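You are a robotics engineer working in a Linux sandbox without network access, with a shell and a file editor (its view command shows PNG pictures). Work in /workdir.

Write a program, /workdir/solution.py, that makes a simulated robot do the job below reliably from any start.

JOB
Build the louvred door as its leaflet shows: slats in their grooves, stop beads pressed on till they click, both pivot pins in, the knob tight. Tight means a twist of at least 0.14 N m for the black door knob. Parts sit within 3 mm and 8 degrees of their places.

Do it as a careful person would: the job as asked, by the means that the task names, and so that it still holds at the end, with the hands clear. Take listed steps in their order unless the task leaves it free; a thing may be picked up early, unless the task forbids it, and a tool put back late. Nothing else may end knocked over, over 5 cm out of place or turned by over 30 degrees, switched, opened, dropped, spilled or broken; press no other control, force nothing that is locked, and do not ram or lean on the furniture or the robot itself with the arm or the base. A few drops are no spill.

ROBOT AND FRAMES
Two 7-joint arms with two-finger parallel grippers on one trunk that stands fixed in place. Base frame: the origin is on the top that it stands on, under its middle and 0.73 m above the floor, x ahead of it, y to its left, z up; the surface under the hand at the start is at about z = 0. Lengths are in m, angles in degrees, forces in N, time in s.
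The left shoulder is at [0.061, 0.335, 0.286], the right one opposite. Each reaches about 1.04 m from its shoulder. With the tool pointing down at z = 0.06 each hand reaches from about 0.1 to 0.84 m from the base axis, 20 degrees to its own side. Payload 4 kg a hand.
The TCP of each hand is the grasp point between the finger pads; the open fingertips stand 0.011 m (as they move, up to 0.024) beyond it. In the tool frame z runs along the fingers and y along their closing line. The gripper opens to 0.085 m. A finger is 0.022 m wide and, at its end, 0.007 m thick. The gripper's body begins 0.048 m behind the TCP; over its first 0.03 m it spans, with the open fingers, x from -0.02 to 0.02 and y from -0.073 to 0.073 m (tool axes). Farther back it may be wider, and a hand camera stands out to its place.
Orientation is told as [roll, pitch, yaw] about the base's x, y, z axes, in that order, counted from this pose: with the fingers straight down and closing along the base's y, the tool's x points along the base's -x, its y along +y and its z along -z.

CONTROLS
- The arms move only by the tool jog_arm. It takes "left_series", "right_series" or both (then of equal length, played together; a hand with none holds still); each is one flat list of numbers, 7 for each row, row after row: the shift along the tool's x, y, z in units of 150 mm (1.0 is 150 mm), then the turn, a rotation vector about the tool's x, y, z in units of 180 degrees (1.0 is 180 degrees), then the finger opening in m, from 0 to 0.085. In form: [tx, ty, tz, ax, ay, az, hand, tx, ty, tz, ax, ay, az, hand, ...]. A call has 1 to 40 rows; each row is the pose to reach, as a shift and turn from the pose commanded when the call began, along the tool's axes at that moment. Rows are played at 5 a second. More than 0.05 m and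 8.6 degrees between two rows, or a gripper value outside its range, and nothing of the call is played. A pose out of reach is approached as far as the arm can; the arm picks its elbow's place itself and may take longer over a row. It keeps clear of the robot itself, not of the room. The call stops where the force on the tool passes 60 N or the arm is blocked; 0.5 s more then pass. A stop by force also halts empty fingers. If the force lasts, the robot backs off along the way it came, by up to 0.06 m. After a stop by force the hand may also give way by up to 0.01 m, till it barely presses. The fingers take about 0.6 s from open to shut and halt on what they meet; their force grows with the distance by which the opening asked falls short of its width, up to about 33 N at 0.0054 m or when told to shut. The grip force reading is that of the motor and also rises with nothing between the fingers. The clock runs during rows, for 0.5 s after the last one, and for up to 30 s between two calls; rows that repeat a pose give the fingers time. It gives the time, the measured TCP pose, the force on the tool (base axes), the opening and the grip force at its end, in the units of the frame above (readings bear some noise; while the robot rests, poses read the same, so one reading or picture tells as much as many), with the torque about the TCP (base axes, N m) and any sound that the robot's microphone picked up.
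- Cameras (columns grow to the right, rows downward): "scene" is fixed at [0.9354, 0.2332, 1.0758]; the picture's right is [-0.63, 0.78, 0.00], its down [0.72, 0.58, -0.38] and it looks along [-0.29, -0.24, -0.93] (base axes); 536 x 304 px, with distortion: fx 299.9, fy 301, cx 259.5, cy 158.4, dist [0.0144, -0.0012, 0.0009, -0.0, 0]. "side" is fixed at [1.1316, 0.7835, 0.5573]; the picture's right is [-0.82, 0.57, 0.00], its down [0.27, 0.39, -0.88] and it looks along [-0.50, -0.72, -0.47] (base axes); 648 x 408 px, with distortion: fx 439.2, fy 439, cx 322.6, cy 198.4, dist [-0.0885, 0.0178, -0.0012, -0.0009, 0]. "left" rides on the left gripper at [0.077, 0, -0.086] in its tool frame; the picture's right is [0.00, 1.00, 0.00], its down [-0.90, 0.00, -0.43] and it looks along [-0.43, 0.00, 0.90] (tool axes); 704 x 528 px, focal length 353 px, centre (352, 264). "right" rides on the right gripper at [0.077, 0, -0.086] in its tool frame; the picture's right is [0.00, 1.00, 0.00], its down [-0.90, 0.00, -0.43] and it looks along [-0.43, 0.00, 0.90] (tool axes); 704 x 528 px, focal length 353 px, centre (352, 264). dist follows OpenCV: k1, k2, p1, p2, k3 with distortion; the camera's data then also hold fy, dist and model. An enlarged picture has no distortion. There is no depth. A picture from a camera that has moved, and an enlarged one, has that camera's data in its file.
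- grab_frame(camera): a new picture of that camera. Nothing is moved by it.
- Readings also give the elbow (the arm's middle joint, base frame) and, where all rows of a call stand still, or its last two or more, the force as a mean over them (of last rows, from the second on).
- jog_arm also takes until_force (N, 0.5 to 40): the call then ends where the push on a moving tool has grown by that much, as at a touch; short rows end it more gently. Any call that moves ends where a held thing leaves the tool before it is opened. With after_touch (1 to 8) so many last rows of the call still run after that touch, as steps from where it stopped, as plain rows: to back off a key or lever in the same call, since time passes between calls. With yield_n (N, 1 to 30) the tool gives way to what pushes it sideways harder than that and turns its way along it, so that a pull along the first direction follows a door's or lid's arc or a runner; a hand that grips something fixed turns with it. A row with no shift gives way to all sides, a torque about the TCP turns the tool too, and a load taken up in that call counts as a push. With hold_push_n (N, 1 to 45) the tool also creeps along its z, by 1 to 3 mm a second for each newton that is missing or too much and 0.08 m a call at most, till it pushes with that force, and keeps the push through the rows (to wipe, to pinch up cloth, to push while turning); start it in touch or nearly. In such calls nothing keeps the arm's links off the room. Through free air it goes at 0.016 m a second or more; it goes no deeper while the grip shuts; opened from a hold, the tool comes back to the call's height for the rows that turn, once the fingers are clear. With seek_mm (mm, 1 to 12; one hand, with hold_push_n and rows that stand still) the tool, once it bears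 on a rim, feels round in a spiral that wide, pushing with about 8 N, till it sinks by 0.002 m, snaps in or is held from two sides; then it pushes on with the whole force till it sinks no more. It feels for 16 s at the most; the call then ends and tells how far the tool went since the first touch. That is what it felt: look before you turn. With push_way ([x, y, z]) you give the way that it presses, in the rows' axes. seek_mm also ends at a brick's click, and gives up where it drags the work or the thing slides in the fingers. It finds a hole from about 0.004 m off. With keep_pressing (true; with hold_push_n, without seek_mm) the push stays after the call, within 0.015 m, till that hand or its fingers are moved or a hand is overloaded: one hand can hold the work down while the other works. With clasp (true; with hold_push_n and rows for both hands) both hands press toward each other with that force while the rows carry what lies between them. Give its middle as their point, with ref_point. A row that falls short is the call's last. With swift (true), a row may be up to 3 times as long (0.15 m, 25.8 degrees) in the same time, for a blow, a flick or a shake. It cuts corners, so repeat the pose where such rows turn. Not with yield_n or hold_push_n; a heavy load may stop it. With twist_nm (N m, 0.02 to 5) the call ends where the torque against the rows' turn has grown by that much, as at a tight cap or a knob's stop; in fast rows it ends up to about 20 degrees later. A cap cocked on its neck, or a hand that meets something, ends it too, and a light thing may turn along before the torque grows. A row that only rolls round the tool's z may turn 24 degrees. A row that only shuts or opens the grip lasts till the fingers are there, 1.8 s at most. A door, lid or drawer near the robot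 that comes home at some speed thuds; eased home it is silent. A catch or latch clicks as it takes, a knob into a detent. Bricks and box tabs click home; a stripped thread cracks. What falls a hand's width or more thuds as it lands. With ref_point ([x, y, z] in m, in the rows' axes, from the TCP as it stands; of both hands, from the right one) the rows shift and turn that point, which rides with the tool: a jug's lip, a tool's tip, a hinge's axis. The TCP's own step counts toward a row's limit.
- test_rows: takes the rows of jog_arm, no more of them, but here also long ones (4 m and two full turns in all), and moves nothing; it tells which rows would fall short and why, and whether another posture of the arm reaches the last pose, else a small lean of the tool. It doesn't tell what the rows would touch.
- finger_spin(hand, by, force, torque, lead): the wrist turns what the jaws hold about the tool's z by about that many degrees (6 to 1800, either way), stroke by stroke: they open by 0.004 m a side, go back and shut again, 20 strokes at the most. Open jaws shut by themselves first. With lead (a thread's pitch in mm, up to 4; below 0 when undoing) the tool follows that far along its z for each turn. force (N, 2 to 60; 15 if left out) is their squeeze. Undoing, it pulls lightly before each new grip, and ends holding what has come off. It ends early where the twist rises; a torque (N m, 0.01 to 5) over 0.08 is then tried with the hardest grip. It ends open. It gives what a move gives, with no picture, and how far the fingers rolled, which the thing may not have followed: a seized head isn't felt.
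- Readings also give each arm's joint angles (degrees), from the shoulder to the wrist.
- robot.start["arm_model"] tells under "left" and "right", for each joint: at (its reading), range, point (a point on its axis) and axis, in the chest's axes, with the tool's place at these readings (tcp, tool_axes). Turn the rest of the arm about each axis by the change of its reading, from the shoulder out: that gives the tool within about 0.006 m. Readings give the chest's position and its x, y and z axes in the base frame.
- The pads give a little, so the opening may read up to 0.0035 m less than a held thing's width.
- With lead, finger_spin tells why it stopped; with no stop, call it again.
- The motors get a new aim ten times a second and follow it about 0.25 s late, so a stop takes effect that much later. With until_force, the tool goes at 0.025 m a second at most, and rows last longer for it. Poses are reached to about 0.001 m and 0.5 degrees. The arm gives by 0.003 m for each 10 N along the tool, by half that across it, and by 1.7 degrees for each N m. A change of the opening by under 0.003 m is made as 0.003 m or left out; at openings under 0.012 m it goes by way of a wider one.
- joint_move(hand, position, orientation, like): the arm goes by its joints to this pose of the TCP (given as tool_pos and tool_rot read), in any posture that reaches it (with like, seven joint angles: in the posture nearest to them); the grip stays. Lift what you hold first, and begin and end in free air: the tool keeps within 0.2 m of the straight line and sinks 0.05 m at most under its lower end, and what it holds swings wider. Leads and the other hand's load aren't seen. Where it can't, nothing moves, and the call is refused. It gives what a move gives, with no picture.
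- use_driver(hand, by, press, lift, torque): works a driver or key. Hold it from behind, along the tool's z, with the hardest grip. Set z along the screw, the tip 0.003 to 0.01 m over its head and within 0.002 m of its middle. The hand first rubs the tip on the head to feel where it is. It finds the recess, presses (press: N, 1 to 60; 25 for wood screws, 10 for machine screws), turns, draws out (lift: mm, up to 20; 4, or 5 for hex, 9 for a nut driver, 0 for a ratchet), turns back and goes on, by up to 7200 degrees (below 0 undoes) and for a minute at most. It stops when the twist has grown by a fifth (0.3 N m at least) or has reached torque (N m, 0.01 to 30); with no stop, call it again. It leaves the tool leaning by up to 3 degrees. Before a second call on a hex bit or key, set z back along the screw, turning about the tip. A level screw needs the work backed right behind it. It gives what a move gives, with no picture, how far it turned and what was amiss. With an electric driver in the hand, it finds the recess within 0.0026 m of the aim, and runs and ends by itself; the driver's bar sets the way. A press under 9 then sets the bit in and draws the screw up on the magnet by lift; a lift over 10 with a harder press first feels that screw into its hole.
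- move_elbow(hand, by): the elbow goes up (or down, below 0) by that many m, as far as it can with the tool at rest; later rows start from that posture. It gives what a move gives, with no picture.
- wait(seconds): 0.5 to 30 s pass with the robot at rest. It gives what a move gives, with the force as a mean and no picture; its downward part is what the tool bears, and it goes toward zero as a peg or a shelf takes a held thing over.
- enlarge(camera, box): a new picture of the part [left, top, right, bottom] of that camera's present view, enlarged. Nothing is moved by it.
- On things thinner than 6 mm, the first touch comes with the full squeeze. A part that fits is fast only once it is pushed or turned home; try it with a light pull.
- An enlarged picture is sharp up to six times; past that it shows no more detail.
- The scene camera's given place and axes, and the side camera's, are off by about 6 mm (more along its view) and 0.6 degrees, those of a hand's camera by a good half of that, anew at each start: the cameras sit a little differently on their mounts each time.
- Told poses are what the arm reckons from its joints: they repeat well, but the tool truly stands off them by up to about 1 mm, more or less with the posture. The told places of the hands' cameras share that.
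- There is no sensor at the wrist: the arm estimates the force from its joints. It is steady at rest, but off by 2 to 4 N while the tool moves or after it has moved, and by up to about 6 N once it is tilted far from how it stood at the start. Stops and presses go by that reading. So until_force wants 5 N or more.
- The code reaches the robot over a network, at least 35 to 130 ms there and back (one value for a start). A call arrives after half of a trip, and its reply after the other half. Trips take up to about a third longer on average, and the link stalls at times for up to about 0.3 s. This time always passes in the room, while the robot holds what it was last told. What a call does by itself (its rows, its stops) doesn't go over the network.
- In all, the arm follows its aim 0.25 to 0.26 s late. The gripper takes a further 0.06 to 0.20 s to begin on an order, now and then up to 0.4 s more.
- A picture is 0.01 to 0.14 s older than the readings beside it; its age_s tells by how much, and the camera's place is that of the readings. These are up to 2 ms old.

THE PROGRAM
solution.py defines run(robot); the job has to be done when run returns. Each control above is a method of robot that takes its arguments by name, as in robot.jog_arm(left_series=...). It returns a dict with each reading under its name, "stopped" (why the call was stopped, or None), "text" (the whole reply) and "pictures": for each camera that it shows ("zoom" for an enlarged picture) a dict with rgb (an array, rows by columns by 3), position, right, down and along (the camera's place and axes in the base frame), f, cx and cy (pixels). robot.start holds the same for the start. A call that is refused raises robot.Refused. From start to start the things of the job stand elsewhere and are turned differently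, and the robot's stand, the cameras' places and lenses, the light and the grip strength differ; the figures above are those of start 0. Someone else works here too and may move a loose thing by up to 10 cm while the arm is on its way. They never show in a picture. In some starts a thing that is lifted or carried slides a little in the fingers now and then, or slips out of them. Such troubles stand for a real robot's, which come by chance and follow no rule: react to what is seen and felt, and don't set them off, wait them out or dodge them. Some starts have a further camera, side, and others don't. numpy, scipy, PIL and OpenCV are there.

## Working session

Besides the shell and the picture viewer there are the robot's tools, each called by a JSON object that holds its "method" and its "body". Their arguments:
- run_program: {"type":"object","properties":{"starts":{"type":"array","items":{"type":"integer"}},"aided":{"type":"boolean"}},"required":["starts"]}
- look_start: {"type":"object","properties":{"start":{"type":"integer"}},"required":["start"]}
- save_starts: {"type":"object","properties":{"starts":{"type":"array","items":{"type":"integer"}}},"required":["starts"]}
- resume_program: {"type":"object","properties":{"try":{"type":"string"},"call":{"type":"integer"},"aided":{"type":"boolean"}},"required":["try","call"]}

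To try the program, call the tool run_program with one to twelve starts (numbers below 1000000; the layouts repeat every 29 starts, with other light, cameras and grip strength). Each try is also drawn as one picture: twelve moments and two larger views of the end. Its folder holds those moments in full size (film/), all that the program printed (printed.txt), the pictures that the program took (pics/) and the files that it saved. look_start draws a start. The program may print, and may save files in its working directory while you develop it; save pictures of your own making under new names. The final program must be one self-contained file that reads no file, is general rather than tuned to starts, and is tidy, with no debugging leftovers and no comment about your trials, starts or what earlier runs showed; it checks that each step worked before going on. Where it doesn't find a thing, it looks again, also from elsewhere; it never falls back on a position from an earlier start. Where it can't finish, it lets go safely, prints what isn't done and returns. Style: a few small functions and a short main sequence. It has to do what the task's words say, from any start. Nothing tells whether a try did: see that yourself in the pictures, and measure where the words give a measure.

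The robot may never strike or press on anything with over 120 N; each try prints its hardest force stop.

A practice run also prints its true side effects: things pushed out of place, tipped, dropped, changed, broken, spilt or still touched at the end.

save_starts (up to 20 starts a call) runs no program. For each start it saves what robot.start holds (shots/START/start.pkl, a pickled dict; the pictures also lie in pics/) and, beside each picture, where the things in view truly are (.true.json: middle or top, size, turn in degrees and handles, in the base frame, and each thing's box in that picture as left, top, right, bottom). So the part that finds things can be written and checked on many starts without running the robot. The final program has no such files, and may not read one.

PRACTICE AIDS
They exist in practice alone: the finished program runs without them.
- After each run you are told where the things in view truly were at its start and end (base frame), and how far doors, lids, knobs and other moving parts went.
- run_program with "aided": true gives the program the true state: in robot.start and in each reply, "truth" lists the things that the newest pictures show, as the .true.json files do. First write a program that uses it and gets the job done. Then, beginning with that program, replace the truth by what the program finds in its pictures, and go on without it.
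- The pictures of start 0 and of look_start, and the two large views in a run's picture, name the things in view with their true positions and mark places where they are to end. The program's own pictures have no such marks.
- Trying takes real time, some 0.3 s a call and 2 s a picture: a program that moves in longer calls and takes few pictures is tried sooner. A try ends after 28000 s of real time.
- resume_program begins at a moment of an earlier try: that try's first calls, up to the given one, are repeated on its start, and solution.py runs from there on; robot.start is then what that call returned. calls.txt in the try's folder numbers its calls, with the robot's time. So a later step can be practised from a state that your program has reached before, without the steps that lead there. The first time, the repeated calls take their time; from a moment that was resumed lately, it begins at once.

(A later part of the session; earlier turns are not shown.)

```bash
cd /workdir; cat dev/p1_core.py dev/p2_parts.py
```

```text
"""Builds the louvred door: slats, stop beads, pivot pins and knob, in the leaflet's order.

Lengths are in mm and angles in degrees. A pose is a 4 x 4 matrix. A hand's pose is that of
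the point between its shut fingertips. Parts are found by fitting their outlines to pictures.
"""
from dataclasses import dataclass
from itertools import product

import cv2
import numpy as np
from numpy.linalg import inv, norm
from scipy.ndimage import map_coordinates
from scipy.spatial.transform import Rotation

X, Y, Z = np.eye(3)


class Trouble(Exception):
    """A step did not work."""


# ---------------------------------------------------------------- poses

def shift(x=0.0, y=0.0, z=0.0):
    pose = np.eye(4)
    pose[:3, 3] = x, y, z
    return pose


def turn(axis, angle=1.0):
    pose = np.eye(4)
    pose[:3, :3] = Rotation.from_rotvec(np.multiply(axis, angle), degrees=True).as_matrix()
    return pose


def nudge(six):
    """The pose of a shift and a rotation vector."""
    return shift(*six[:3]) @ turn(six[3:6])


def as_six(pose):
    return np.r_[pose[:3, 3], Rotation.from_matrix(pose[:3, :3]).as_rotvec(degrees=True)]


def apply(pose, points):
    return np.asarray(points, float) @ pose[:3, :3].T + pose[:3, 3]


def at_height(pose, z):
    return shift(z=z - pose[2, 3]) @ pose


def down(yaw):
    """Fingers straight down; at yaw 0 they close along y with the camera on the near side."""
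    return turn(Z, yaw) @ turn(Y, 180)


# ---------------------------------------------------------------- shapes, as lists of convex pieces

def box(xs, ys, zs):
    return np.array(list(product(xs, ys, zs)), float)


def lathe(*rings):
    """A round piece about z, from (radius, z) pairs."""
    angles = np.linspace(0, 2 * np.pi, 24, endpoint=False)
    return np.array([(r * np.cos(a), r * np.sin(a), z) for r, z in rings for a in angles])


def gripper_shape(opening):
    pieces = []
    for s in (-1, 1):
        pad = opening / 2
        pieces.append(np.vstack([box((-11, 11), (s * pad, s * (pad + 8)), [0]),
                                 box((-12, 12), (s * pad, s * (pad + 14)), [-38])]))
        pieces.append(np.vstack([box((-14, 14), (s * pad, s * (pad + 31)), [-38]),
                                 box((-20, 20), (s * min(pad, 8), s * 70), [-85])]))
    return pieces


def placed(pose, shape):
    return [apply(pose, piece) for piece in shape]


# The door's axes: origin under its middle at table height, y along the stiles.
BOARD_TOP, DOOR_TOP, BAY_Y = 12, 60, 96
STILE_CUTS = np.linspace(-208, 208, 9)
DOOR = ([box((s * 71, s * 103), ys, (26, DOOR_TOP)) for s in (-1, 1) for ys in zip(STILE_CUTS, STILE_CUTS[1:])]
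        + [box((-71, 71), (y - 16, y + 16), (26, DOOR_TOP)) for y in (-192, 0, 192)])
GROUND = [box((-900, 900), (-900, 900), (-90, 0)), box((-110, 215), (-412, 412), (-90, BOARD_TOP))]
HALF_JIG = ([box((-103, 103), (125, 155), (0, 26)), box((-30, 30), (208, 220), (0, 40)),
             box((-3, 3), (0, 3), (DOOR_TOP, 72))]
            + [box((99, 113), (y - 2, y + 2), (0, 29)) for y in (318, 353)]
            + [box((x - 5, x + 5), (241, 421), (0, 22)) for x in (-85, 25)]
            + [box((s * 103, s * 115), (125, 155), (0, 40)) for s in (-1, 1)]
            + [box((162, 198), (y - 4, y + 4), (0, 19)) for y in (85, 165, 280, 360)]
            + [box((x - 3, x + 3), (y - 3, y + 3), (DOOR_TOP, 69)) for x in (-83, 83) for y in (41, 151)])
FIXTURES = GROUND + DOOR + HALF_JIG + [piece * (1, -1, 1) for piece in HALF_JIG]
# The two pegs under a bead, in the axes of that bead when it is home.
PEGS = [lathe((2.5, -5.5), (2.5, 2), (1.6, 3.5)) + x * X for x in (-55, 55)]


# ---------------------------------------------------------------- pictures

def camera_pose(picture):
    axes = np.array([picture[k] for k in ("right", "down", "along")], float).T
    pose = shift(*np.multiply(picture["position"], 1000))
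    pose[:3, :3] = Rotation.from_matrix(axes).as_matrix()
    return pose


class View:
    """A picture with its camera's pose. `blockers` are pieces that hide whatever lies behind them."""

    def __init__(self, picture, pose=None, blockers=(), gain=1.0):
        self.rgb = cv2.GaussianBlur(np.float32(picture["rgb"] * np.asarray(gain)), (0, 0), 0.7)
        self.pose = camera_pose(picture) if pose is None else pose
        self.focal = np.array([picture["f"], picture.get("fy", picture["f"])])
        self.centre = np.array([picture["cx"], picture["cy"]]) - 0.5
        self.dist = np.array(picture.get("dist", np.zeros(5)), float)
        self.size = np.array(self.rgb.shape[1::-1])
        self.blockers = list(blockers)

    def project(self, points):
        """Pixels of points; NaN for those behind the camera."""
        q = apply(inv(self.pose), points)
        xy = q[..., :2] / np.where(q[..., 2:] > 5, q[..., 2:], np.nan)
        k1, k2, _, _, k3 = self.dist
        r2 = np.minimum((xy ** 2).sum(-1, keepdims=True), 2.0)
        return xy * (1 + r2 * (k1 + r2 * (k2 + r2 * k3))) * self.focal + self.centre

    def colours(self, pixels):
        at = np.nan_to_num(np.moveaxis(pixels[..., ::-1], -1, 0), nan=-1.0)
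        return np.stack([map_coordinates(self.rgb[..., c], at, order=1) for c in range(3)], -1)

    def shows(self, pixels, hidden_by=(), margin=2.0):
        """Which pixels lie in the picture, clear of the fingers and of further pieces."""
        clear = ((pixels > margin) & (pixels < self.size - 1 - margin)).all(-1)
        for piece in self.blockers + list(hidden_by):
            clear &= ~within(self.project(piece), pixels, margin)
        return clear


def hull(pixels):
    """Indices of the hull's corners, with each side's unit outward normal."""
    order = cv2.convexHull(pixels.astype(np.float32), returnPoints=False)[:, 0]
    sides = pixels[np.roll(order, -1)] - pixels[order]
    return order, sides[:, ::-1] * (1, -1) / (norm(sides, axis=1, keepdims=True) + 1e-9)


def within(corners, pixels, margin=0.0):
    corners = corners[np.isfinite(corners[:, 0])]
    if len(corners) < 3:
        return np.zeros(pixels.shape[:-1], bool)
    order, normals = hull(corners)
    return (pixels @ normals.T - (corners[order] * normals).sum(1) < margin).all(-1)


def outline(view, shape, pose, spacing, hidden_by=()):
    """Points of a shape on its visible outline, and the outward normals in the picture."""
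    corners = [view.project(apply(pose, piece)) for piece in shape]
    points, normals = [np.zeros((0, 3))], [np.zeros((0, 2))]
    for piece, pixels in zip(shape, corners):
        if np.isfinite(pixels).all():
            order, outward = hull(pixels)
            for a, b, normal in zip(order, np.roll(order, -1), outward):
                count = int(np.clip(np.ceil(norm(pixels[b] - pixels[a]) / spacing), 1, 120))
                points.append(piece[a] + np.outer((np.arange(count) + 0.5) / count, piece[b] - piece[a]))
                normals.append(np.tile(normal, (count, 1)))
    points, normals = np.vstack(points), np.vstack(normals)
    pixels = view.project(apply(pose, points))
    keep = view.shows(pixels, hidden_by, 3.0)
    for others in corners:
        keep &= ~within(others, pixels + 2 * normals)
    return points[keep], normals[keep]


def whiteness(rgb):
    return rgb[..., 2]


def greenness(rgb):
    return rgb @ np.float32([-1.5, 3, -1.5])


def woodiness(rgb):
    return 2 * (rgb[..., 0] - rgb[..., 2])


def darkness(rgb):
    return rgb[..., 2] - 2.5 * rgb[..., 0]


def colour_names(rgb):
    """For colours balanced so that the door is white."""
    red, green, blue = rgb.T
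    return np.select([red > 1.34 * blue, green < 76, green > 1.04 * red], ["wood", "black", "green"], "white")


def edge_offsets(view, pixels, normals, reach, tint):
    """How far along each normal the tint falls most steeply."""
    steps = np.arange(-reach - 1, reach + 1.01, 0.5)
    line = pixels[:, None] + steps[:, None] * normals[:, None]
    aside = normals[:, None, ::-1] * (1, -1)
    rgb = sum(view.colours(line + k * aside) for k in (-1, 0, 1)) / 3
    fall = tint(rgb[:, :-2]) - tint(rgb[:, 2:])
    steps = steps[1:-1]
    middle = fall[:, 1:-1]
    peaks = (middle >= fall[:, :-2]) & (middle > fall[:, 2:]) & (middle > 3.5)
    score = peaks * np.sqrt(np.abs(middle)) * np.exp(-0.5 * (steps[1:-1] / reach) ** 2)
    best, rows = score.argmax(1) + 1, np.arange(len(pixels))
    a, b, c = (fall[rows, best + k] for k in (-1, 0, 1))
    offsets = steps[best] + 0.25 * (a - c) / np.minimum(a - 2 * b + c, -1e-6)
    return np.where(score.max(1) > 0, offsets, np.nan)


def fit(views, shape, place, spread, reaches, tint, spacing=8, hidden_by=()):
    """Finds the numbers for which the shape at place(numbers) fits the edges in the views.

    `spread` is how large each number may be, `reaches` the search widths in pixels, round by
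    round. Returns the numbers and the share of the outline that lies on an edge.
    """
    spread = np.array(spread, float)
    numbers = np.zeros(len(spread))
    for reach in reaches:
        pose, seen, total = place(numbers), [], 0
        for view in views:
            points, normals = outline(view, shape, pose, spacing, hidden_by)
            pixels = view.project(apply(pose, points))
            offsets = edge_offsets(view, pixels, normals, reach, tint) if len(points) else np.zeros(0)
            found = np.isfinite(offsets)
            seen.append((view, points[found], normals[found], ((pixels * normals).sum(1) + offsets)[found]))
            total += len(points)

        def gaps(scaled):
            pose = place(scaled * spread)
            return np.nan_to_num(np.concatenate([(view.project(apply(pose, points)) * normals).sum(1) - goal
                                                 for view, points, normals, goal in seen]))

        scaled = numbers / spread
        slopes = np.column_stack([gaps(scaled + step) - gaps(scaled - step)
                                  for step in 0.01 * np.eye(len(spread))]) / 0.02
        gap, change, noise = gaps(scaled), np.zeros(len(spread)), max(0.4, reach / 4)
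        for _ in range(15):
            weighted = slopes.T / (noise ** 2 + (gap + slopes @ change) ** 2)
            change = -np.linalg.solve(weighted @ slopes + np.eye(len(spread)), weighted @ gap + scaled)
        numbers = (scaled + change) * spread
    return numbers, (np.abs(gaps(scaled + change)) < max(1.0, reaches[-1] / 2.5)).sum() / max(total, 12)


def locate(views, shape, guess, spread, reaches, tint, **options):
    """The pose of a shape near a guess (`spread`: six numbers in its own axes), and the fit's share."""
    fits = [fit(views, shape, lambda six: guess @ nudge(six), spread, reaches[first:], tint, **options)
            for first in range(max(1, len(reaches) - 2))]
    numbers, share = max(fits, key=lambda result: result[1] - 0.01 * norm(result[0] / spread) ** 2)
    return guess @ nudge(numbers), share


def colours_at(views, points):
    """The colours of those of the points that the views show."""
    return np.vstack([view.colours(pixels)[view.shows(pixels)] for view in views for pixels in [view.project(points)]])


def plan_view(view, origin, z, xs, ys):
    """The picture laid out on a level plane; rows run along x. Also tells what is in view."""
    pixels = view.project(apply(origin, box(xs, ys, [z]))).reshape(len(xs), len(ys), 2)
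    return view.colours(pixels), view.shows(pixels)


# ---------------------------------------------------------------- hands

FINGERTIP = shift(z=24.3)
WRIST, ARM_REACH = 333.8, 715
OPEN = 85
POSTURE = [-30, 25, -25, 85, 10, 75, 5]


class Hand:
    """One arm with its gripper and camera.

    `sign` is 1 on the left and -1 on the right, `door` the door's pose as this arm reckons it
    and `rest` the pose in which it can put down what it holds.
    """

    def __init__(self, robot, side, kit):
        self.robot, self.side, self.sign, self.kit = robot, side, 1 if side == "left" else -1, kit
        self.other = self.door = self.rest = None
        chest = np.array(robot.start["chest axes"]).T
        joint = robot.start["arm_model"][side]["point"][1]
        self.shoulder = 1000 * (robot.start["chest position"] + chest @ joint)
        self.grip, self.heard, self.gain = OPEN, "", 1.0
        self.read(robot.start)
        self.lens = inv(self.pose) @ camera_pose(robot.start["pictures"][side])

    def read(self, reply):
        self.reply = reply
        told = shift(*np.multiply(reply[self.side + "_tool_pos"], 1000))
        roll, pitch, yaw = reply[self.side + "_tool_rot"]
        self.pose = told @ turn(Z, yaw) @ turn(Y, pitch) @ turn(X, roll) @ down(0) @ FINGERTIP
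        self.opening = 1000 * reply[self.side + "_width"]
        self.force = np.array(reply[self.side + "_force"])
        self.heard += " ".join(line for line in reply.get("text", "").splitlines() if line.startswith("heard"))
        return reply

    def reaches(self, pose):
        return norm(apply(pose, -WRIST * Z) - self.shoulder) < ARM_REACH

    def move(self, *way, step=45, **options):
        """Goes through poses. A number in the way sets the opening, None waits for a row."""
        rows, last = [], self.pose @ inv(FINGERTIP)
        base = last
        for goal in way:
            if np.ndim(goal) == 0:
                self.grip = self.grip if goal is None else goal
                rows.append((last, self.grip))
                continue
            six = as_six(inv(last) @ goal @ inv(FINGERTIP))
            count = max(1, int(np.ceil(max(norm(six[:3]) / step, norm(six[3:]) / 8))))
            rows += [(last @ nudge(six * (i + 1) / count), self.grip) for i in range(count)]
            last = rows[-1][0]
        for first in range(0, len(rows), 40):
            series = [np.r_[as_six(inv(base) @ pose) / np.repeat([150, 180], 3), grip / 1000]
                      for pose, grip in rows[first:first + 40]]
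            base = rows[first:first + 40][-1][0]
            reply = self.robot.jog_arm(**{self.side + "_series": np.ravel(series).tolist()}, **options)
            if self.read(reply)["stopped"]:
                break
        return self.reply

    def go(self, *way, **options):
        """A move through free air, which has to arrive."""
        goal = [pose for pose in way if np.ndim(pose)][-1]
        for _ in range(3):
            if self.move(*way, None, **options)["stopped"]:
                raise Trouble(f"the {self.side} hand was stopped: {self.reply['stopped']}")
            miss = as_six(inv(goal) @ self.pose)
            if norm(miss[:3]) < 2.5 and norm(miss[3:]) < 1.2:
                return
            way = [goal]
        raise Trouble(f"the {self.side} hand fell short of its goal")

    def press(self, way, force, rows=10, **options):
        """Creeps along a direction until it pushes with this force."""
        way = self.pose[:3, :3].T @ way
        return self.move(*[None] * rows, hold_push_n=force, push_way=way.tolist(), **options)

    def unwind(self, pose):
        """Goes to a pose with the hand turned outward and the elbow up, well inside the joints' ranges."""
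< truncated lines 349-521 >
... [turn(X, roll) for roll in (50, 90, 130)], FLIPS, strip_grips(6, 32))
BEAD = Kind("stop bead", [box((-78, 78), (-12, 12), (-5.5, 5.5))],
            "green", greenness, (156, 24), [turn(X, roll) for roll in (0, 60, 120)], FLIPS, strip_grips(24, 11))
# The pin's x runs from the middle of its collar to the tip of its plug.
PIN = Kind("pivot pin", placed(turn(Y, 90), [lathe((5, 2), (5, 24.5), (3.8, 26)), lathe((9, -2), (9, 2)),
                                             lathe((5, -2), (5, -19), (4, -20))]),
           "white", whiteness, (36, 16), [np.eye(4), turn(Z, 180)], [turn(X, roll) for roll in range(0, 360, 15)],
           [(shift(-1.5) @ turn(Z, yaw) @ grip_at(0, -6, lean), yaw / 90 + abs(lean) / 4)
            for yaw in (0, 180) for lean in (0, -12, 12, -24, 24)])
# The knob's z runs from its stem to its crown.
KNOB = Kind("knob", [lathe((9, -2), (16, 2.5), (16, 12), (12, 16)), lathe((9, -16), (9, -2))],
            "black", darkness, (34, 32), FLIPS[:2] + [turn(Z, yaw) @ turn(Y, 70) for yaw in range(0, 360, 45)],
            [turn(Z, yaw) for yaw in range(0, 360, 15)],
            [(grip_at(0, 7, lean) @ shift(z=10), abs(lean) / 6) for lean in range(-36, 73, 6)]
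            + [(turn(X, 180) @ grip_at(0, 6 + lean / 8, lean), 10) for lean in range(0, 43, 6)])


@dataclass(eq=False)
class Spot:
    """A place for a part, in the door's axes, on the side of the hand with this sign."""
    kind: Kind
    sign: int
    pose: np.ndarray
    in_door: bool
    filled: bool


def lay_out_kit():
    kit = [Spot(KNOB, 0, shift(z=DOOR_TOP + 16), True, False)]
    for s in (1, -1):
        inward = turn(Z, -s * 90)
        pairs = [(SLAT, shift(-30, s * (256 + 30 * k), 28),
                  shift(0, s * BAY_Y + (k - 2.5) * 23.86, 43.3) @ turn(X, -38)) for k in range(6)]
        pairs += [(BEAD, shift(180, s * y, 24.5) @ inward, shift(x, s * BAY_Y, 65.5) @ inward)
                  for y, x in ((125, -83), (320, 83))]
        pairs += [(PIN, shift(106, s * 337, 29) @ inward, shift(90.5, s * 210, 43) @ inward)]
        for kind, rack, home in pairs:
            kit += [Spot(kind, s, rack, False, True), Spot(kind, s, home, True, False)]
    return kit


def spots(hand, kind):
    return [spot for spot in hand.kit if spot.kind is kind and spot.sign in (0, hand.sign)]


def fitted_pieces(hand):
    return [piece for spot in hand.kit if spot.in_door and spot.filled
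            for piece in placed(hand.door @ spot.pose, spot.kind.shape)]


def spot_of(hand, kind, part):
    """The free spot at which a part lies, if any, and its offset from there."""
    for spot, turned in product(spots(hand, kind), kind.turns):
        offset = as_six(inv(hand.door @ spot.pose) @ part @ turned)
        play = 5 if spot.in_door or kind is PIN else 14
        if not spot.filled and norm(offset[:2]) < play and abs(offset[2]) < 4.5 and norm(offset[3:]) < 14:
            return spot, offset
    return None, None


# ---------------------------------------------------------------- searching for a part

def look_around(hand, x, y):
    """Pictures of a place on the table from three sides."""
    views = []
    hand.lift()
    for yaw in (90, 180, 270):
        hand.go(OPEN, leaning(hand, hand.door @ shift(min(x, 200), y, 190) @ down(yaw), 0))
        views.append(hand.look())
        hand.raise_elbow()
    hand.lift()
    sight_door(hand, views, reaches=(30, 15, 6, 2))
    return views


def patches(view, door, kind):
    """Even patches of a part's colour and size, as poses on a level 30 mm above the table."""
    xs, ys = np.arange(-170.0, 450), np.arange(-620.0, 620)
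    rgb, seen = plan_view(view, door, 30, xs, ys)
    tint = kind.tint(rgb)
    tint -= cv2.morphologyEx(tint, cv2.MORPH_GRADIENT, np.ones((3, 3)))
    found = []
    for level in np.linspace(np.median(tint[seen]), tint[seen].max(), 32)[3:]:
        for contour in cv2.findContours(np.uint8((tint > level) & seen), cv2.RETR_LIST, cv2.CHAIN_APPROX_SIMPLE)[0]:
            (j, i), sides, angle = cv2.minAreaRect(contour)
            length, width = np.sort(sides)[::-1] / kind.patch
            solid = cv2.contourArea(contour) > 0.55 * sides[0] * sides[1]
            if 0.55 < length < 1.6 and 0.3 < width < 1.5 and solid:
                pose = door @ shift(xs[0] + i, ys[0] + j, 30) @ turn(Z, 90 * (sides[0] > sides[1]) - angle)
                if all(norm(pose[:3, 3] - other[:3, 3]) > 6 for other in found):
                    found.append(pose)
    return found


def guesses(views, door, kind):
    """Poses in which a part could make one of the patches."""
    for view in views:
        for patch in patches(view, door, kind):
            ray = patch[:3, 3] - view.pose[:3, 3]
            for z, lie in product((18, 42, 66), kind.lies):
                yield shift(*ray * (z - 30) / ray[2]) @ patch @ lie


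def distances(hand, points, fixtures, parts):
    """How far each point is from the nearest of some fixtures and of the parts at some spots."""
    solids = [(np.eye(4), piece) for piece in fixtures] + [(spot.pose, np.vstack(spot.kind.shape)) for spot in parts]
    nearest = np.full(len(points), np.inf)
    for pose, piece in solids:
        local = apply(inv(hand.door @ pose), points)
        nearest = np.minimum(nearest, np.maximum(piece.min(0) - local, local - piece.max(0)).max(1))
    return nearest


def can_lie(hand, kind, part):
    """Whether a part could rest like this: not sunk into the table and, for the knob, not afloat."""
    points = apply(part, np.vstack(kind.shape))
    afloat = kind is KNOB and distances(hand, points, FIXTURES, [s for s in hand.kit if s.filled]).min() > 7
    return distances(hand, points, GROUND, []).min() > -6 and part[2, 3] < 110 and not afloat


def likeness(hand, views, kind, part):
    """From 0 to 1: how much of a fitted outline has the part's colour, unless a known thing is there."""
    low, high = kind.shape[0].min(0), kind.shape[0].max(0)
    inside, whole = (apply(part, low + (high - low) * box(*[np.linspace(rim, 1 - rim, 6)] * 3)) for rim in (0.15, 0.03))
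    colours = colours_at(views, inside)
    if len(colours) < len(inside) or not can_lie(hand, kind, part):
        return 0.0
    if kind is PIN:
        plug, spindle = (colours_at(views, apply(part, box(end * np.arange(8, 17), (-2, 0, 2), [0]))) for end in (1, -1))
        if len(plug) == 0 or len(spindle) == 0 or plug[:, 0].mean() < spindle[:, 0].mean():
            return 0.0
    alike = [spot for spot in hand.kit if spot.filled and spot.kind.colour == kind.colour]
    gaps = [distances(hand, whole + z * Z, DOOR if kind.colour == "white" else [], alike) for z in (0, 12, 24)]
    if np.mean(np.min(gaps, 0) < 4) > 0.65:
        return 0.0
    return np.mean(colour_names(colours) == kind.colour) * max(0.0, 1 - 4 * np.mean(gaps[0] < -0.5))


def find_in(hand, views, kind, middle):
    """The likeliest pose of a stray part near the middle of the pictures, with a score from 0 to 1."""
    def refined(candidates, reaches, spacing):
        fits = [locate(views, kind.shape, pose, spread, reaches, kind.tint, spacing=spacing)
                for pose in candidates if norm(pose[:2, 3] - middle[:2]) < 220]
        return sorted(((share * likeness(hand, views, kind, pose), pose) for pose, share in fits), key=lambda f: -f[0])

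    spread = (8, 8, 8, 20, 8, 5) if kind is not KNOB else (8, 8, 8, 10, 10, 0.01)
    best = refined([hand.door @ spot.pose for spot in spots(hand, kind) if not spot.filled], (16, 7, 4, 2), 4)[:1]
    if not best or best[0][0] < 0.8:
        rough = refined(guesses(views, hand.door, kind), (14, 7), 10)[:10]
        best += refined([pose for _, pose in rough], (7, 4, 2, 2), 4)
    return max(best, key=lambda result: result[0], default=(0, None))


def search(hand, kind, places):
    """Looks round each of the places, given on the left of the door's axes, until the part is found."""
    for x, y in places:
        views = look_around(hand, x, hand.sign * y)
        save(f'search_{hand.reply["time"]:.0f}', {str(i): v for i, v in enumerate(views)} | dict(door=hand.door, kind=kind.name, side=hand.side, middle=apply(hand.door, (x, hand.sign * y, 0)), filled=[s.filled for s in hand.kit]))
        score, part = find_in(hand, views, kind, apply(hand.door, (x, hand.sign * y, 0)))
        log('search', kind.name, x, y, None if part is None else as_six(inv(hand.door) @ part), score)
        if score > (0.35 if kind is KNOB else 0.6):
            return part
    return None


# ---------------------------------------------------------------- taking a part up

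def clearance(hand, pose, opening):
    """How far the fingers, the space between them and the camera stay from all that is in its place."""
    corners = np.array(gripper_shape(opening) + [box((-11, 11), (-opening / 3, opening / 3), (-38, 0)),
                                                 box((55, 100), (-25, 25), (-135, -105))])
    points = apply(pose, ((corners[:, :, None] + corners[:, None]) / 2).reshape(-1, 3))
    return distances(hand, points, FIXTURES, [spot for spot in hand.kit if spot.filled]).min()


def jaw_gap(kind, grip):
    return np.ptp(apply(inv(grip), np.vstack(kind.shape))[:, 1]) + 11


def choose_grip(hand, kind, part, grips, steepest=48):
    """The best of the grips that is within reach and has room, or None."""
    options = []
    for (grip, cost), turned in product(grips, kind.turns):
        pose = part @ turned @ grip
        tilt = np.degrees(np.arccos(np.clip(-pose[2, 2], -1, 1)))
        if tilt < steepest and pose[0, 0] > -0.7 and hand.reaches(shift(z=45) @ pose):
            options.append((cost + tilt / 6 - 3 * pose[0, 0], turned @ grip))
    best, chosen = np.inf, None
    for cost, grip in sorted(options, key=lambda option: option[0]):
        if cost < best:
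            room = clearance(hand, part @ grip, jaw_gap(kind, grip))
            if room > 0.3 and cost + 3 * max(0, 4 - room) < best:
                best, chosen = cost + 3 * max(0, 4 - room), grip
    return chosen


def pick(hand, kind, part, grip):
    """Looks at a part from close by and grips it. Returns the part's pose in the hand."""
    near = part @ grip @ shift(z=-42)
    hand.go(hand.risen(110), jaw_gap(kind, grip), at_height(near, max(110, near[2, 3])), near)

    def place(n):
        return shift(*part[:3, 3] + n[:3]) @ turn(Z, n[3]) @ shift(*-part[:3, 3]) @ part @ turn(X, n[4])

    view = hand.look()
    numbers, share = fit([view], kind.shape, place, (3, 3, 0.4, 1.5, 1), (12, 6, 2), kind.tint, spacing=4)
    log('pick', kind.name, numbers, share)
    save(f'pick_{hand.reply["time"]:.0f}', dict(view=view, part=part, found=place(numbers), kind=kind.name))
    if share < 0.45:
        raise Trouble(f"a {kind.name} is not where it was")
    part = place(numbers)
    goal = part @ grip
    hand.go(goal @ shift(z=-18))
    hand.move(goal, None, step=6, until_force=12)
    if norm(hand.pose[:3, 3] - goal[:3, 3]) > 3.5:
        raise Trouble(f"the fingers met something beside a {kind.name}")
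    hand.move(0)
    log('grip', hand.opening, as_six(inv(goal) @ hand.pose))
    if not hand.holds():
        raise Trouble(f"the fingers missed a {kind.name}")
    hand.rest = goal
    return min((inv(hand.pose) @ part @ turned for turned in kind.turns), key=lambda held: held[1, 1] + held[2, 2])


def put_down(hand):
    hand.go(hand.risen(120), at_height(hand.rest, 120), shift(z=25) @ hand.rest)
    hand.move(shift(z=-2) @ hand.rest, step=4, until_force=8)
    hand.move(hand.opening + 12, None, None)


def take_over(hand, pose):
    """The other hand takes what this one holds, at a pose in which its fingers lie level."""
    helper = hand.other
    helper.go(pose @ shift(z=-45), pose, step=25)
    helper.move(0)
    log('taken', helper.opening, helper.force)
    if not helper.holds():
        raise Trouble("a part was lost between the hands")
    helper.rest = helper.door @ shift(0, helper.sign * BAY_Y, DOOR_TOP) @ down(180)
    hand.move(hand.opening + 24, None, None)
    hand.go(hand.pose @ shift(z=-70), step=25)


def meeting(hand):
    """Where the hands meet: x points at the other hand. Also gives that hand's attitude there."""
    return shift(hand.door[0, 3] - 60, 0, 220) @ turn(Z, -hand.sign * 90), turn(Y, 90) @ down(0)


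def regrip(hand, kind, held, grip):
    """Changes the grip on a strip while the other hand holds it by one end."""
    part, level = meeting(hand)
    end = shift(58) @ level
    rolls = [part, part @ turn(X, -hand.sign * 90)]

    def ease(choice):
        offer = choice[0] @ choice[1] @ inv(held)
        return hand.sign * (offer[1, 3] / 200 - offer[1, 2] / 2) - offer[2, 2]

    rolled, flip = max(product(rolls, FLIPS), key=ease)
    hand.other.move(50)
    hand.other.swing(rolled @ end @ shift(z=-130))
    hand.swing(rolled @ flip @ inv(held))
    take_over(hand, rolled @ end)
    hand.other.go(part @ end)
    hand.move(OPEN)
    views = []
    for pose in (leaning(hand, shift(*part[:3, 3] + 60 * Z) @ down(180), 0), part @ grip @ shift(z=-55)):
        hand.swing(pose)
        views.append(hand.look())
    found, share = locate(views, kind.shape, part, (4, 3, 3, 2, 3, 2), (24, 12, 6, 2), kind.tint, spacing=5)
    log('regrip', as_six(inv(part) @ found), share)
    save(f'regrip_{hand.reply["time"]:.0f}', {str(i): v for i, v in enumerate(views)} | dict(part=part, found=found, kind=kind.name))
    held = pick(hand, kind, found, grip)
    hand.other.move(40, None, None)
    hand.other.go(hand.other.pose @ shift(z=-130))
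    park(hand.other)
    hand.lift()
    return held


def take_stray(hand, kind, part, loose_grip, grip):
    """Takes up a part that lies astray and brings it into the grip that its step needs."""
    held = pick(hand, kind, part, loose_grip)
    if kind is not PIN:
        hand.rest = hand.door @ shift(-held[0, 3], hand.sign * BAY_Y, DOOR_TOP) @ down(180)
    hand.lift()
    across, along = abs(held[1, 1]), abs(held[1, 2])
    if kind is PIN or kind is BEAD and across > 0.9 or norm(as_six(held @ grip)) < 4:
        return held
    if max(across, along) < 0.99:
        raise Trouble(f"a {kind.name} has to be laid flat first")
    return regrip(hand, kind, held, grip)


def fetch(hand, kind, grip, stray):
    """Takes up the stray part if there is room for the fingers, else the next one from the rack."""
    racks = [spot for spot in spots(hand, kind) if not spot.in_door]
    loose_grip = None if stray is None else choose_grip(hand, kind, stray, [(grip, -15)] + kind.grips)
    if loose_grip is not None:
        held = take_stray(hand, kind, stray, loose_grip, grip)
        empty = next(spot for spot in racks if not spot.filled)
        hand.rest = hand.door @ empty.pose @ inv(held)
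        return held
    for spot in racks:
        if spot.filled:
            spot.filled, part = False, hand.door @ spot.pose
            return pick(hand, kind, part, inv(part) @ leaning(hand, part @ grip, 55))
    raise Trouble(f"a {kind.name} is lost or cannot be gripped")
```

```bash
cd /workdir; sed -n 345,485p dev/p1_core.py; sed -n 1,40p dev/p2_parts.py
```

```text
        return self.move(*[None] * rows, hold_push_n=force, push_way=way.tolist(), **options)

    def unwind(self, pose):
        """Goes to a pose with the hand turned outward and the elbow up, well inside the joints' ranges."""
        tcp = pose @ inv(FINGERTIP)
        angles = Rotation.from_matrix((pose @ inv(down(0)))[:3, :3]).as_euler("xyz", degrees=True)
        self.read(self.robot.joint_move(hand=self.side, position=(tcp[:3, 3] / 1000).tolist(),
                                        orientation=angles.tolist(), like=POSTURE))

    def raise_elbow(self):
        """The elbow sinks sideways as the hand turns to and fro; it has to stay above the leaflet."""
        if abs(self.reply[self.side + "_joint angles"][2]) > 25:
            before = self.reply[self.side + "_joint angles"]  # DEV
            self.read(self.robot.move_elbow(hand=self.side, by=0.3))
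            log('elbow', before, self.reply[self.side + "_joint angles"], self.reply['time'])

    def swing(self, pose):
        """A wide turn through free air, in stages so that the elbow stays up."""
        start, six = self.pose, as_six(inv(self.pose) @ pose)
        stages = 1 + int(norm(six[3:]) / 35)
        for stage in range(stages):
            self.go(start @ nudge(six * (stage + 1) / stages))
            log('swing', self.side, self.reply[self.side + "_joint angles"], self.reply[self.side + "_elbow"])
            self.raise_elbow()

    def risen(self, z):
        return at_height(self.pose, max(self.pose[2, 3], z))

    def lift(self, z=140):
        """Goes straight up, then turns to the usual attitude."""
        self.go(self.risen(min(z, 95)))
        self.swing(leaning(self, shift(*self.risen(z)[:3, 3]) @ down(180), 0))

    def holds(self):
        return self.grip == 0 and self.opening > 3

    def look(self):
        picture = self.robot.grab_frame(camera=self.side)["pictures"][self.side]
        fingers = [piece for hand in (self, self.other) for piece in placed(hand.pose, gripper_shape(hand.opening))]
        return View(picture, self.pose @ self.lens, fingers, self.gain)


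# ---------------------------------------------------------------- finding the door

def spot_door(view):
    """The best match of the white frame in a picture of the table: (score, pose)."""
    xs, ys = np.arange(250, 950, 4.0), np.arange(-560, 560, 4.0)
    x, y = np.abs(np.meshgrid(np.arange(-124, 125, 4), np.arange(-228, 229, 4), indexing="ij"))
    frame = np.float32((x < 103) & (y < 208) & ((x > 71) | (y > 176) | (y < 16)))
    matches = []
    for yaw in range(-30, 31, 3):
        rgb, seen = plan_view(view, turn(Z, yaw), DOOR_TOP, xs, ys)
        scores = cv2.matchTemplate(whiteness(rgb), frame, cv2.TM_CCOEFF_NORMED)
        scores *= cv2.matchTemplate(np.float32(seen), frame / frame.sum(), cv2.TM_CCORR) > 0.7
        i, j = np.unravel_index(scores.argmax(), scores.shape)
        matches.append((scores[i, j], turn(Z, yaw) @ shift(xs[i] + 124, ys[j] + 228)))
    return max(matches, key=lambda match: match[0])


def find_door(robot, hands):
    """Roughly where the door lies: by the scene camera or else by a hand's camera from above."""
    for hand in hands:
        hand.unwind(shift(480, hand.sign * 450, 330) @ down(180))
    score, door = spot_door(View(robot.grab_frame(camera="scene")["pictures"]["scene"]))
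    for hand in hands:
        if score < 0.55:
            aside = hand.pose
            hand.go(shift(480, hand.sign * 60, 380) @ turn(Y, -25) @ down(180))
            score, door = spot_door(hand.look())
            hand.go(aside)
    if score < 0.55:
        raise Trouble("the door frame is not to be seen")
    return door


def leaning(hand, pose, headroom=45):
    """The pose, leant back about the door's length by as much as the arm's reach needs."""
    for lean in range(0, 45, 2):
        leant = shift(*pose[:3, 3]) @ turn(hand.door[:3, 1], -lean) @ shift(*-pose[:3, 3]) @ pose
        if hand.reaches(shift(z=headroom) @ leant):
            return leant
    raise Trouble(f"a place is out of the {hand.side} arm's reach")


def calibrate(hand, door):
    """Views the bare frame from several sides to learn where it lies, how the camera sits and its colour cast."""
    s, views, hand.door = hand.sign, [], door
    for pose in (shift(20, s * 220, 170) @ down(180),
                 shift(0, s * 150, 170) @ down(s * 90),
                 shift(0, s * 20, 130) @ turn(Y, -30) @ down(180),
                 shift(0, s * 40, 170) @ down(s * 270),
                 shift(0, s * 110, 130) @ turn(X, -s * 35) @ down(180)):
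        pose = leaning(hand, door @ pose, 0)
        hand.raise_elbow()
        hand.go(at_height(pose, 190), pose, None)
        views.append(hand.look())
    save('calib_' + hand.side, {str(i): v for i, v in enumerate(views)} | dict(door=door))
    door, _ = locate(views, DOOR, door, (20, 20, 5, 0.01, 0.01, 4), (30, 20, 12), whiteness, spacing=20)
    told = [view.pose for view in views]

    def place(numbers):
        for view, pose in zip(views, told):
            view.pose = pose @ nudge(numbers[3:])
        return at_height(door, 0) @ shift(*numbers[:2]) @ turn(Z, numbers[2])

    numbers, share = fit(views, DOOR, place, (5, 5, 1, 4, 4, 8, 0.5, 0.5, 0.5), (20, 12, 6, 3, 2), whiteness, spacing=12)
    if share < 0.5:
        raise Trouble(f"the {hand.side} camera does not see the frame clearly")
    hand.lens, hand.door = hand.lens @ nudge(numbers[3:]), place(numbers)
    stiles = apply(hand.door, box((-95, 95), range(-190, 191, 20), [DOOR_TOP]))
    hand.gain = 220 / np.median(colours_at(views, stiles), axis=0)
    log(hand.side, 'mount', numbers[3:], 'door', as_six(hand.door), share)


def sight_door(hand, views, hidden_by=(), reaches=(10, 5, 2)):
    """The door's pose by pictures close to the work, where the arm's errors are the same."""
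    hidden_by = fitted_pieces(hand) + list(hidden_by)
    spread = np.array([1.5, 1.5, 0.4, 0.02, 0.02, 0.1]) * (reaches[0] / 10, reaches[0] / 10, 1, 1, 1, reaches[0] / 10)
    door, share = locate(views, DOOR, hand.door, spread, reaches, whiteness, hidden_by=hidden_by)
    log('door', as_six(inv(hand.door) @ door), share)
    if share < 0.55 or abs(door[2, 3]) > 1.5:
        return hand.door
    if share > 0.7 and norm(door[:2, 3] - hand.door[:2, 3]) > 2.5:
        yaw = as_six(inv(hand.door) @ door)[5]
        moved = shift(*door[:2, 3]) @ turn(Z, yaw) @ shift(*-hand.door[:2, 3])
        hand.door, hand.other.door = moved @ hand.door, moved @ hand.other.door
    return door


def park(hand):
    pose = hand.door @ shift(-40, hand.sign * 420, 220) @ down(180)
    try:
        hand.lift()
        hand.go(OPEN, pose)
        wound = np.abs(np.subtract(hand.reply[hand.side + "_joint angles"], POSTURE))[3:].max() > 70
    except Trouble:
        hand.move(hand.risen(220))
        wound = True
    log('park', hand.side, hand.reply[hand.side + "_joint angles"], wound)
    if wound:
        hand.unwind(at_height(pose, 300))


# ---------------------------------------------------------------- the parts and their places

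@dataclass(eq=False)
class Kind:
    """A kind of part. In its own axes the fingers usually come from +z and close along y."""
    name: str
    shape: list
    colour: str
    tint: object
    patch: tuple    # its length and width, seen from above
    lies: list      # ways in which it may lie on the table
    turns: list     # turns that leave it looking the same
    grips: list     # (hand's pose, cost) for taking it up wherever it lies


def grip_at(x, z, lean=0):
    return shift(x, 0, z) @ turn(Y, -lean) @ down(180)


def strip_grips(width, height):
    """Grips across a long strip: square to its faces if that can be, else at a slant."""
    grips = []
    for roll, x, lean in product(range(0, 180, 15), (0, -25, 25, -50, 50), (0, -12, 12, -24, 24)):
        top = (width * abs(np.sin(np.radians(roll))) + height * abs(np.cos(np.radians(roll)))) / 2
        square = roll % 90 == 0
        for rank, z in enumerate([top - 12, -top - 2, 1.2 - top][0 if square and top > 8 else 1:]):
            cost = 12 * (not square) + abs(x) / 10 + abs(lean) / 4 + 2 * rank
            grips.append((turn(X, roll) @ grip_at(x, z + abs(lean) / 6, lean), cost))
    return grips


FLIPS = [np.eye(4), turn(X, 180), turn(Y, 180), turn(Z, 180)]
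SLAT = Kind("slat", [np.vstack([box((-77, 77), (-3, 3), (-14.5, 14.5)), box((-77, 77), (-1.5, 1.5), (-16, 16))])],
            "white", whiteness, (154, 32), [turn(X, roll) for roll in (50, 90, 130)], FLIPS, strip_grips(6, 32))
BEAD = Kind("stop bead", [box((-78, 78), (-12, 12), (-5.5, 5.5))],
            "green", greenness, (156, 24), [turn(X, roll) for roll in (0, 60, 120)], FLIPS, strip_grips(24, 11))
# The pin's x runs from the middle of its collar to the tip of its plug.
PIN = Kind("pivot pin", placed(turn(Y, 90), [lathe((5, 2), (5, 24.5), (3.8, 26)), lathe((9, -2), (9, 2)),
```

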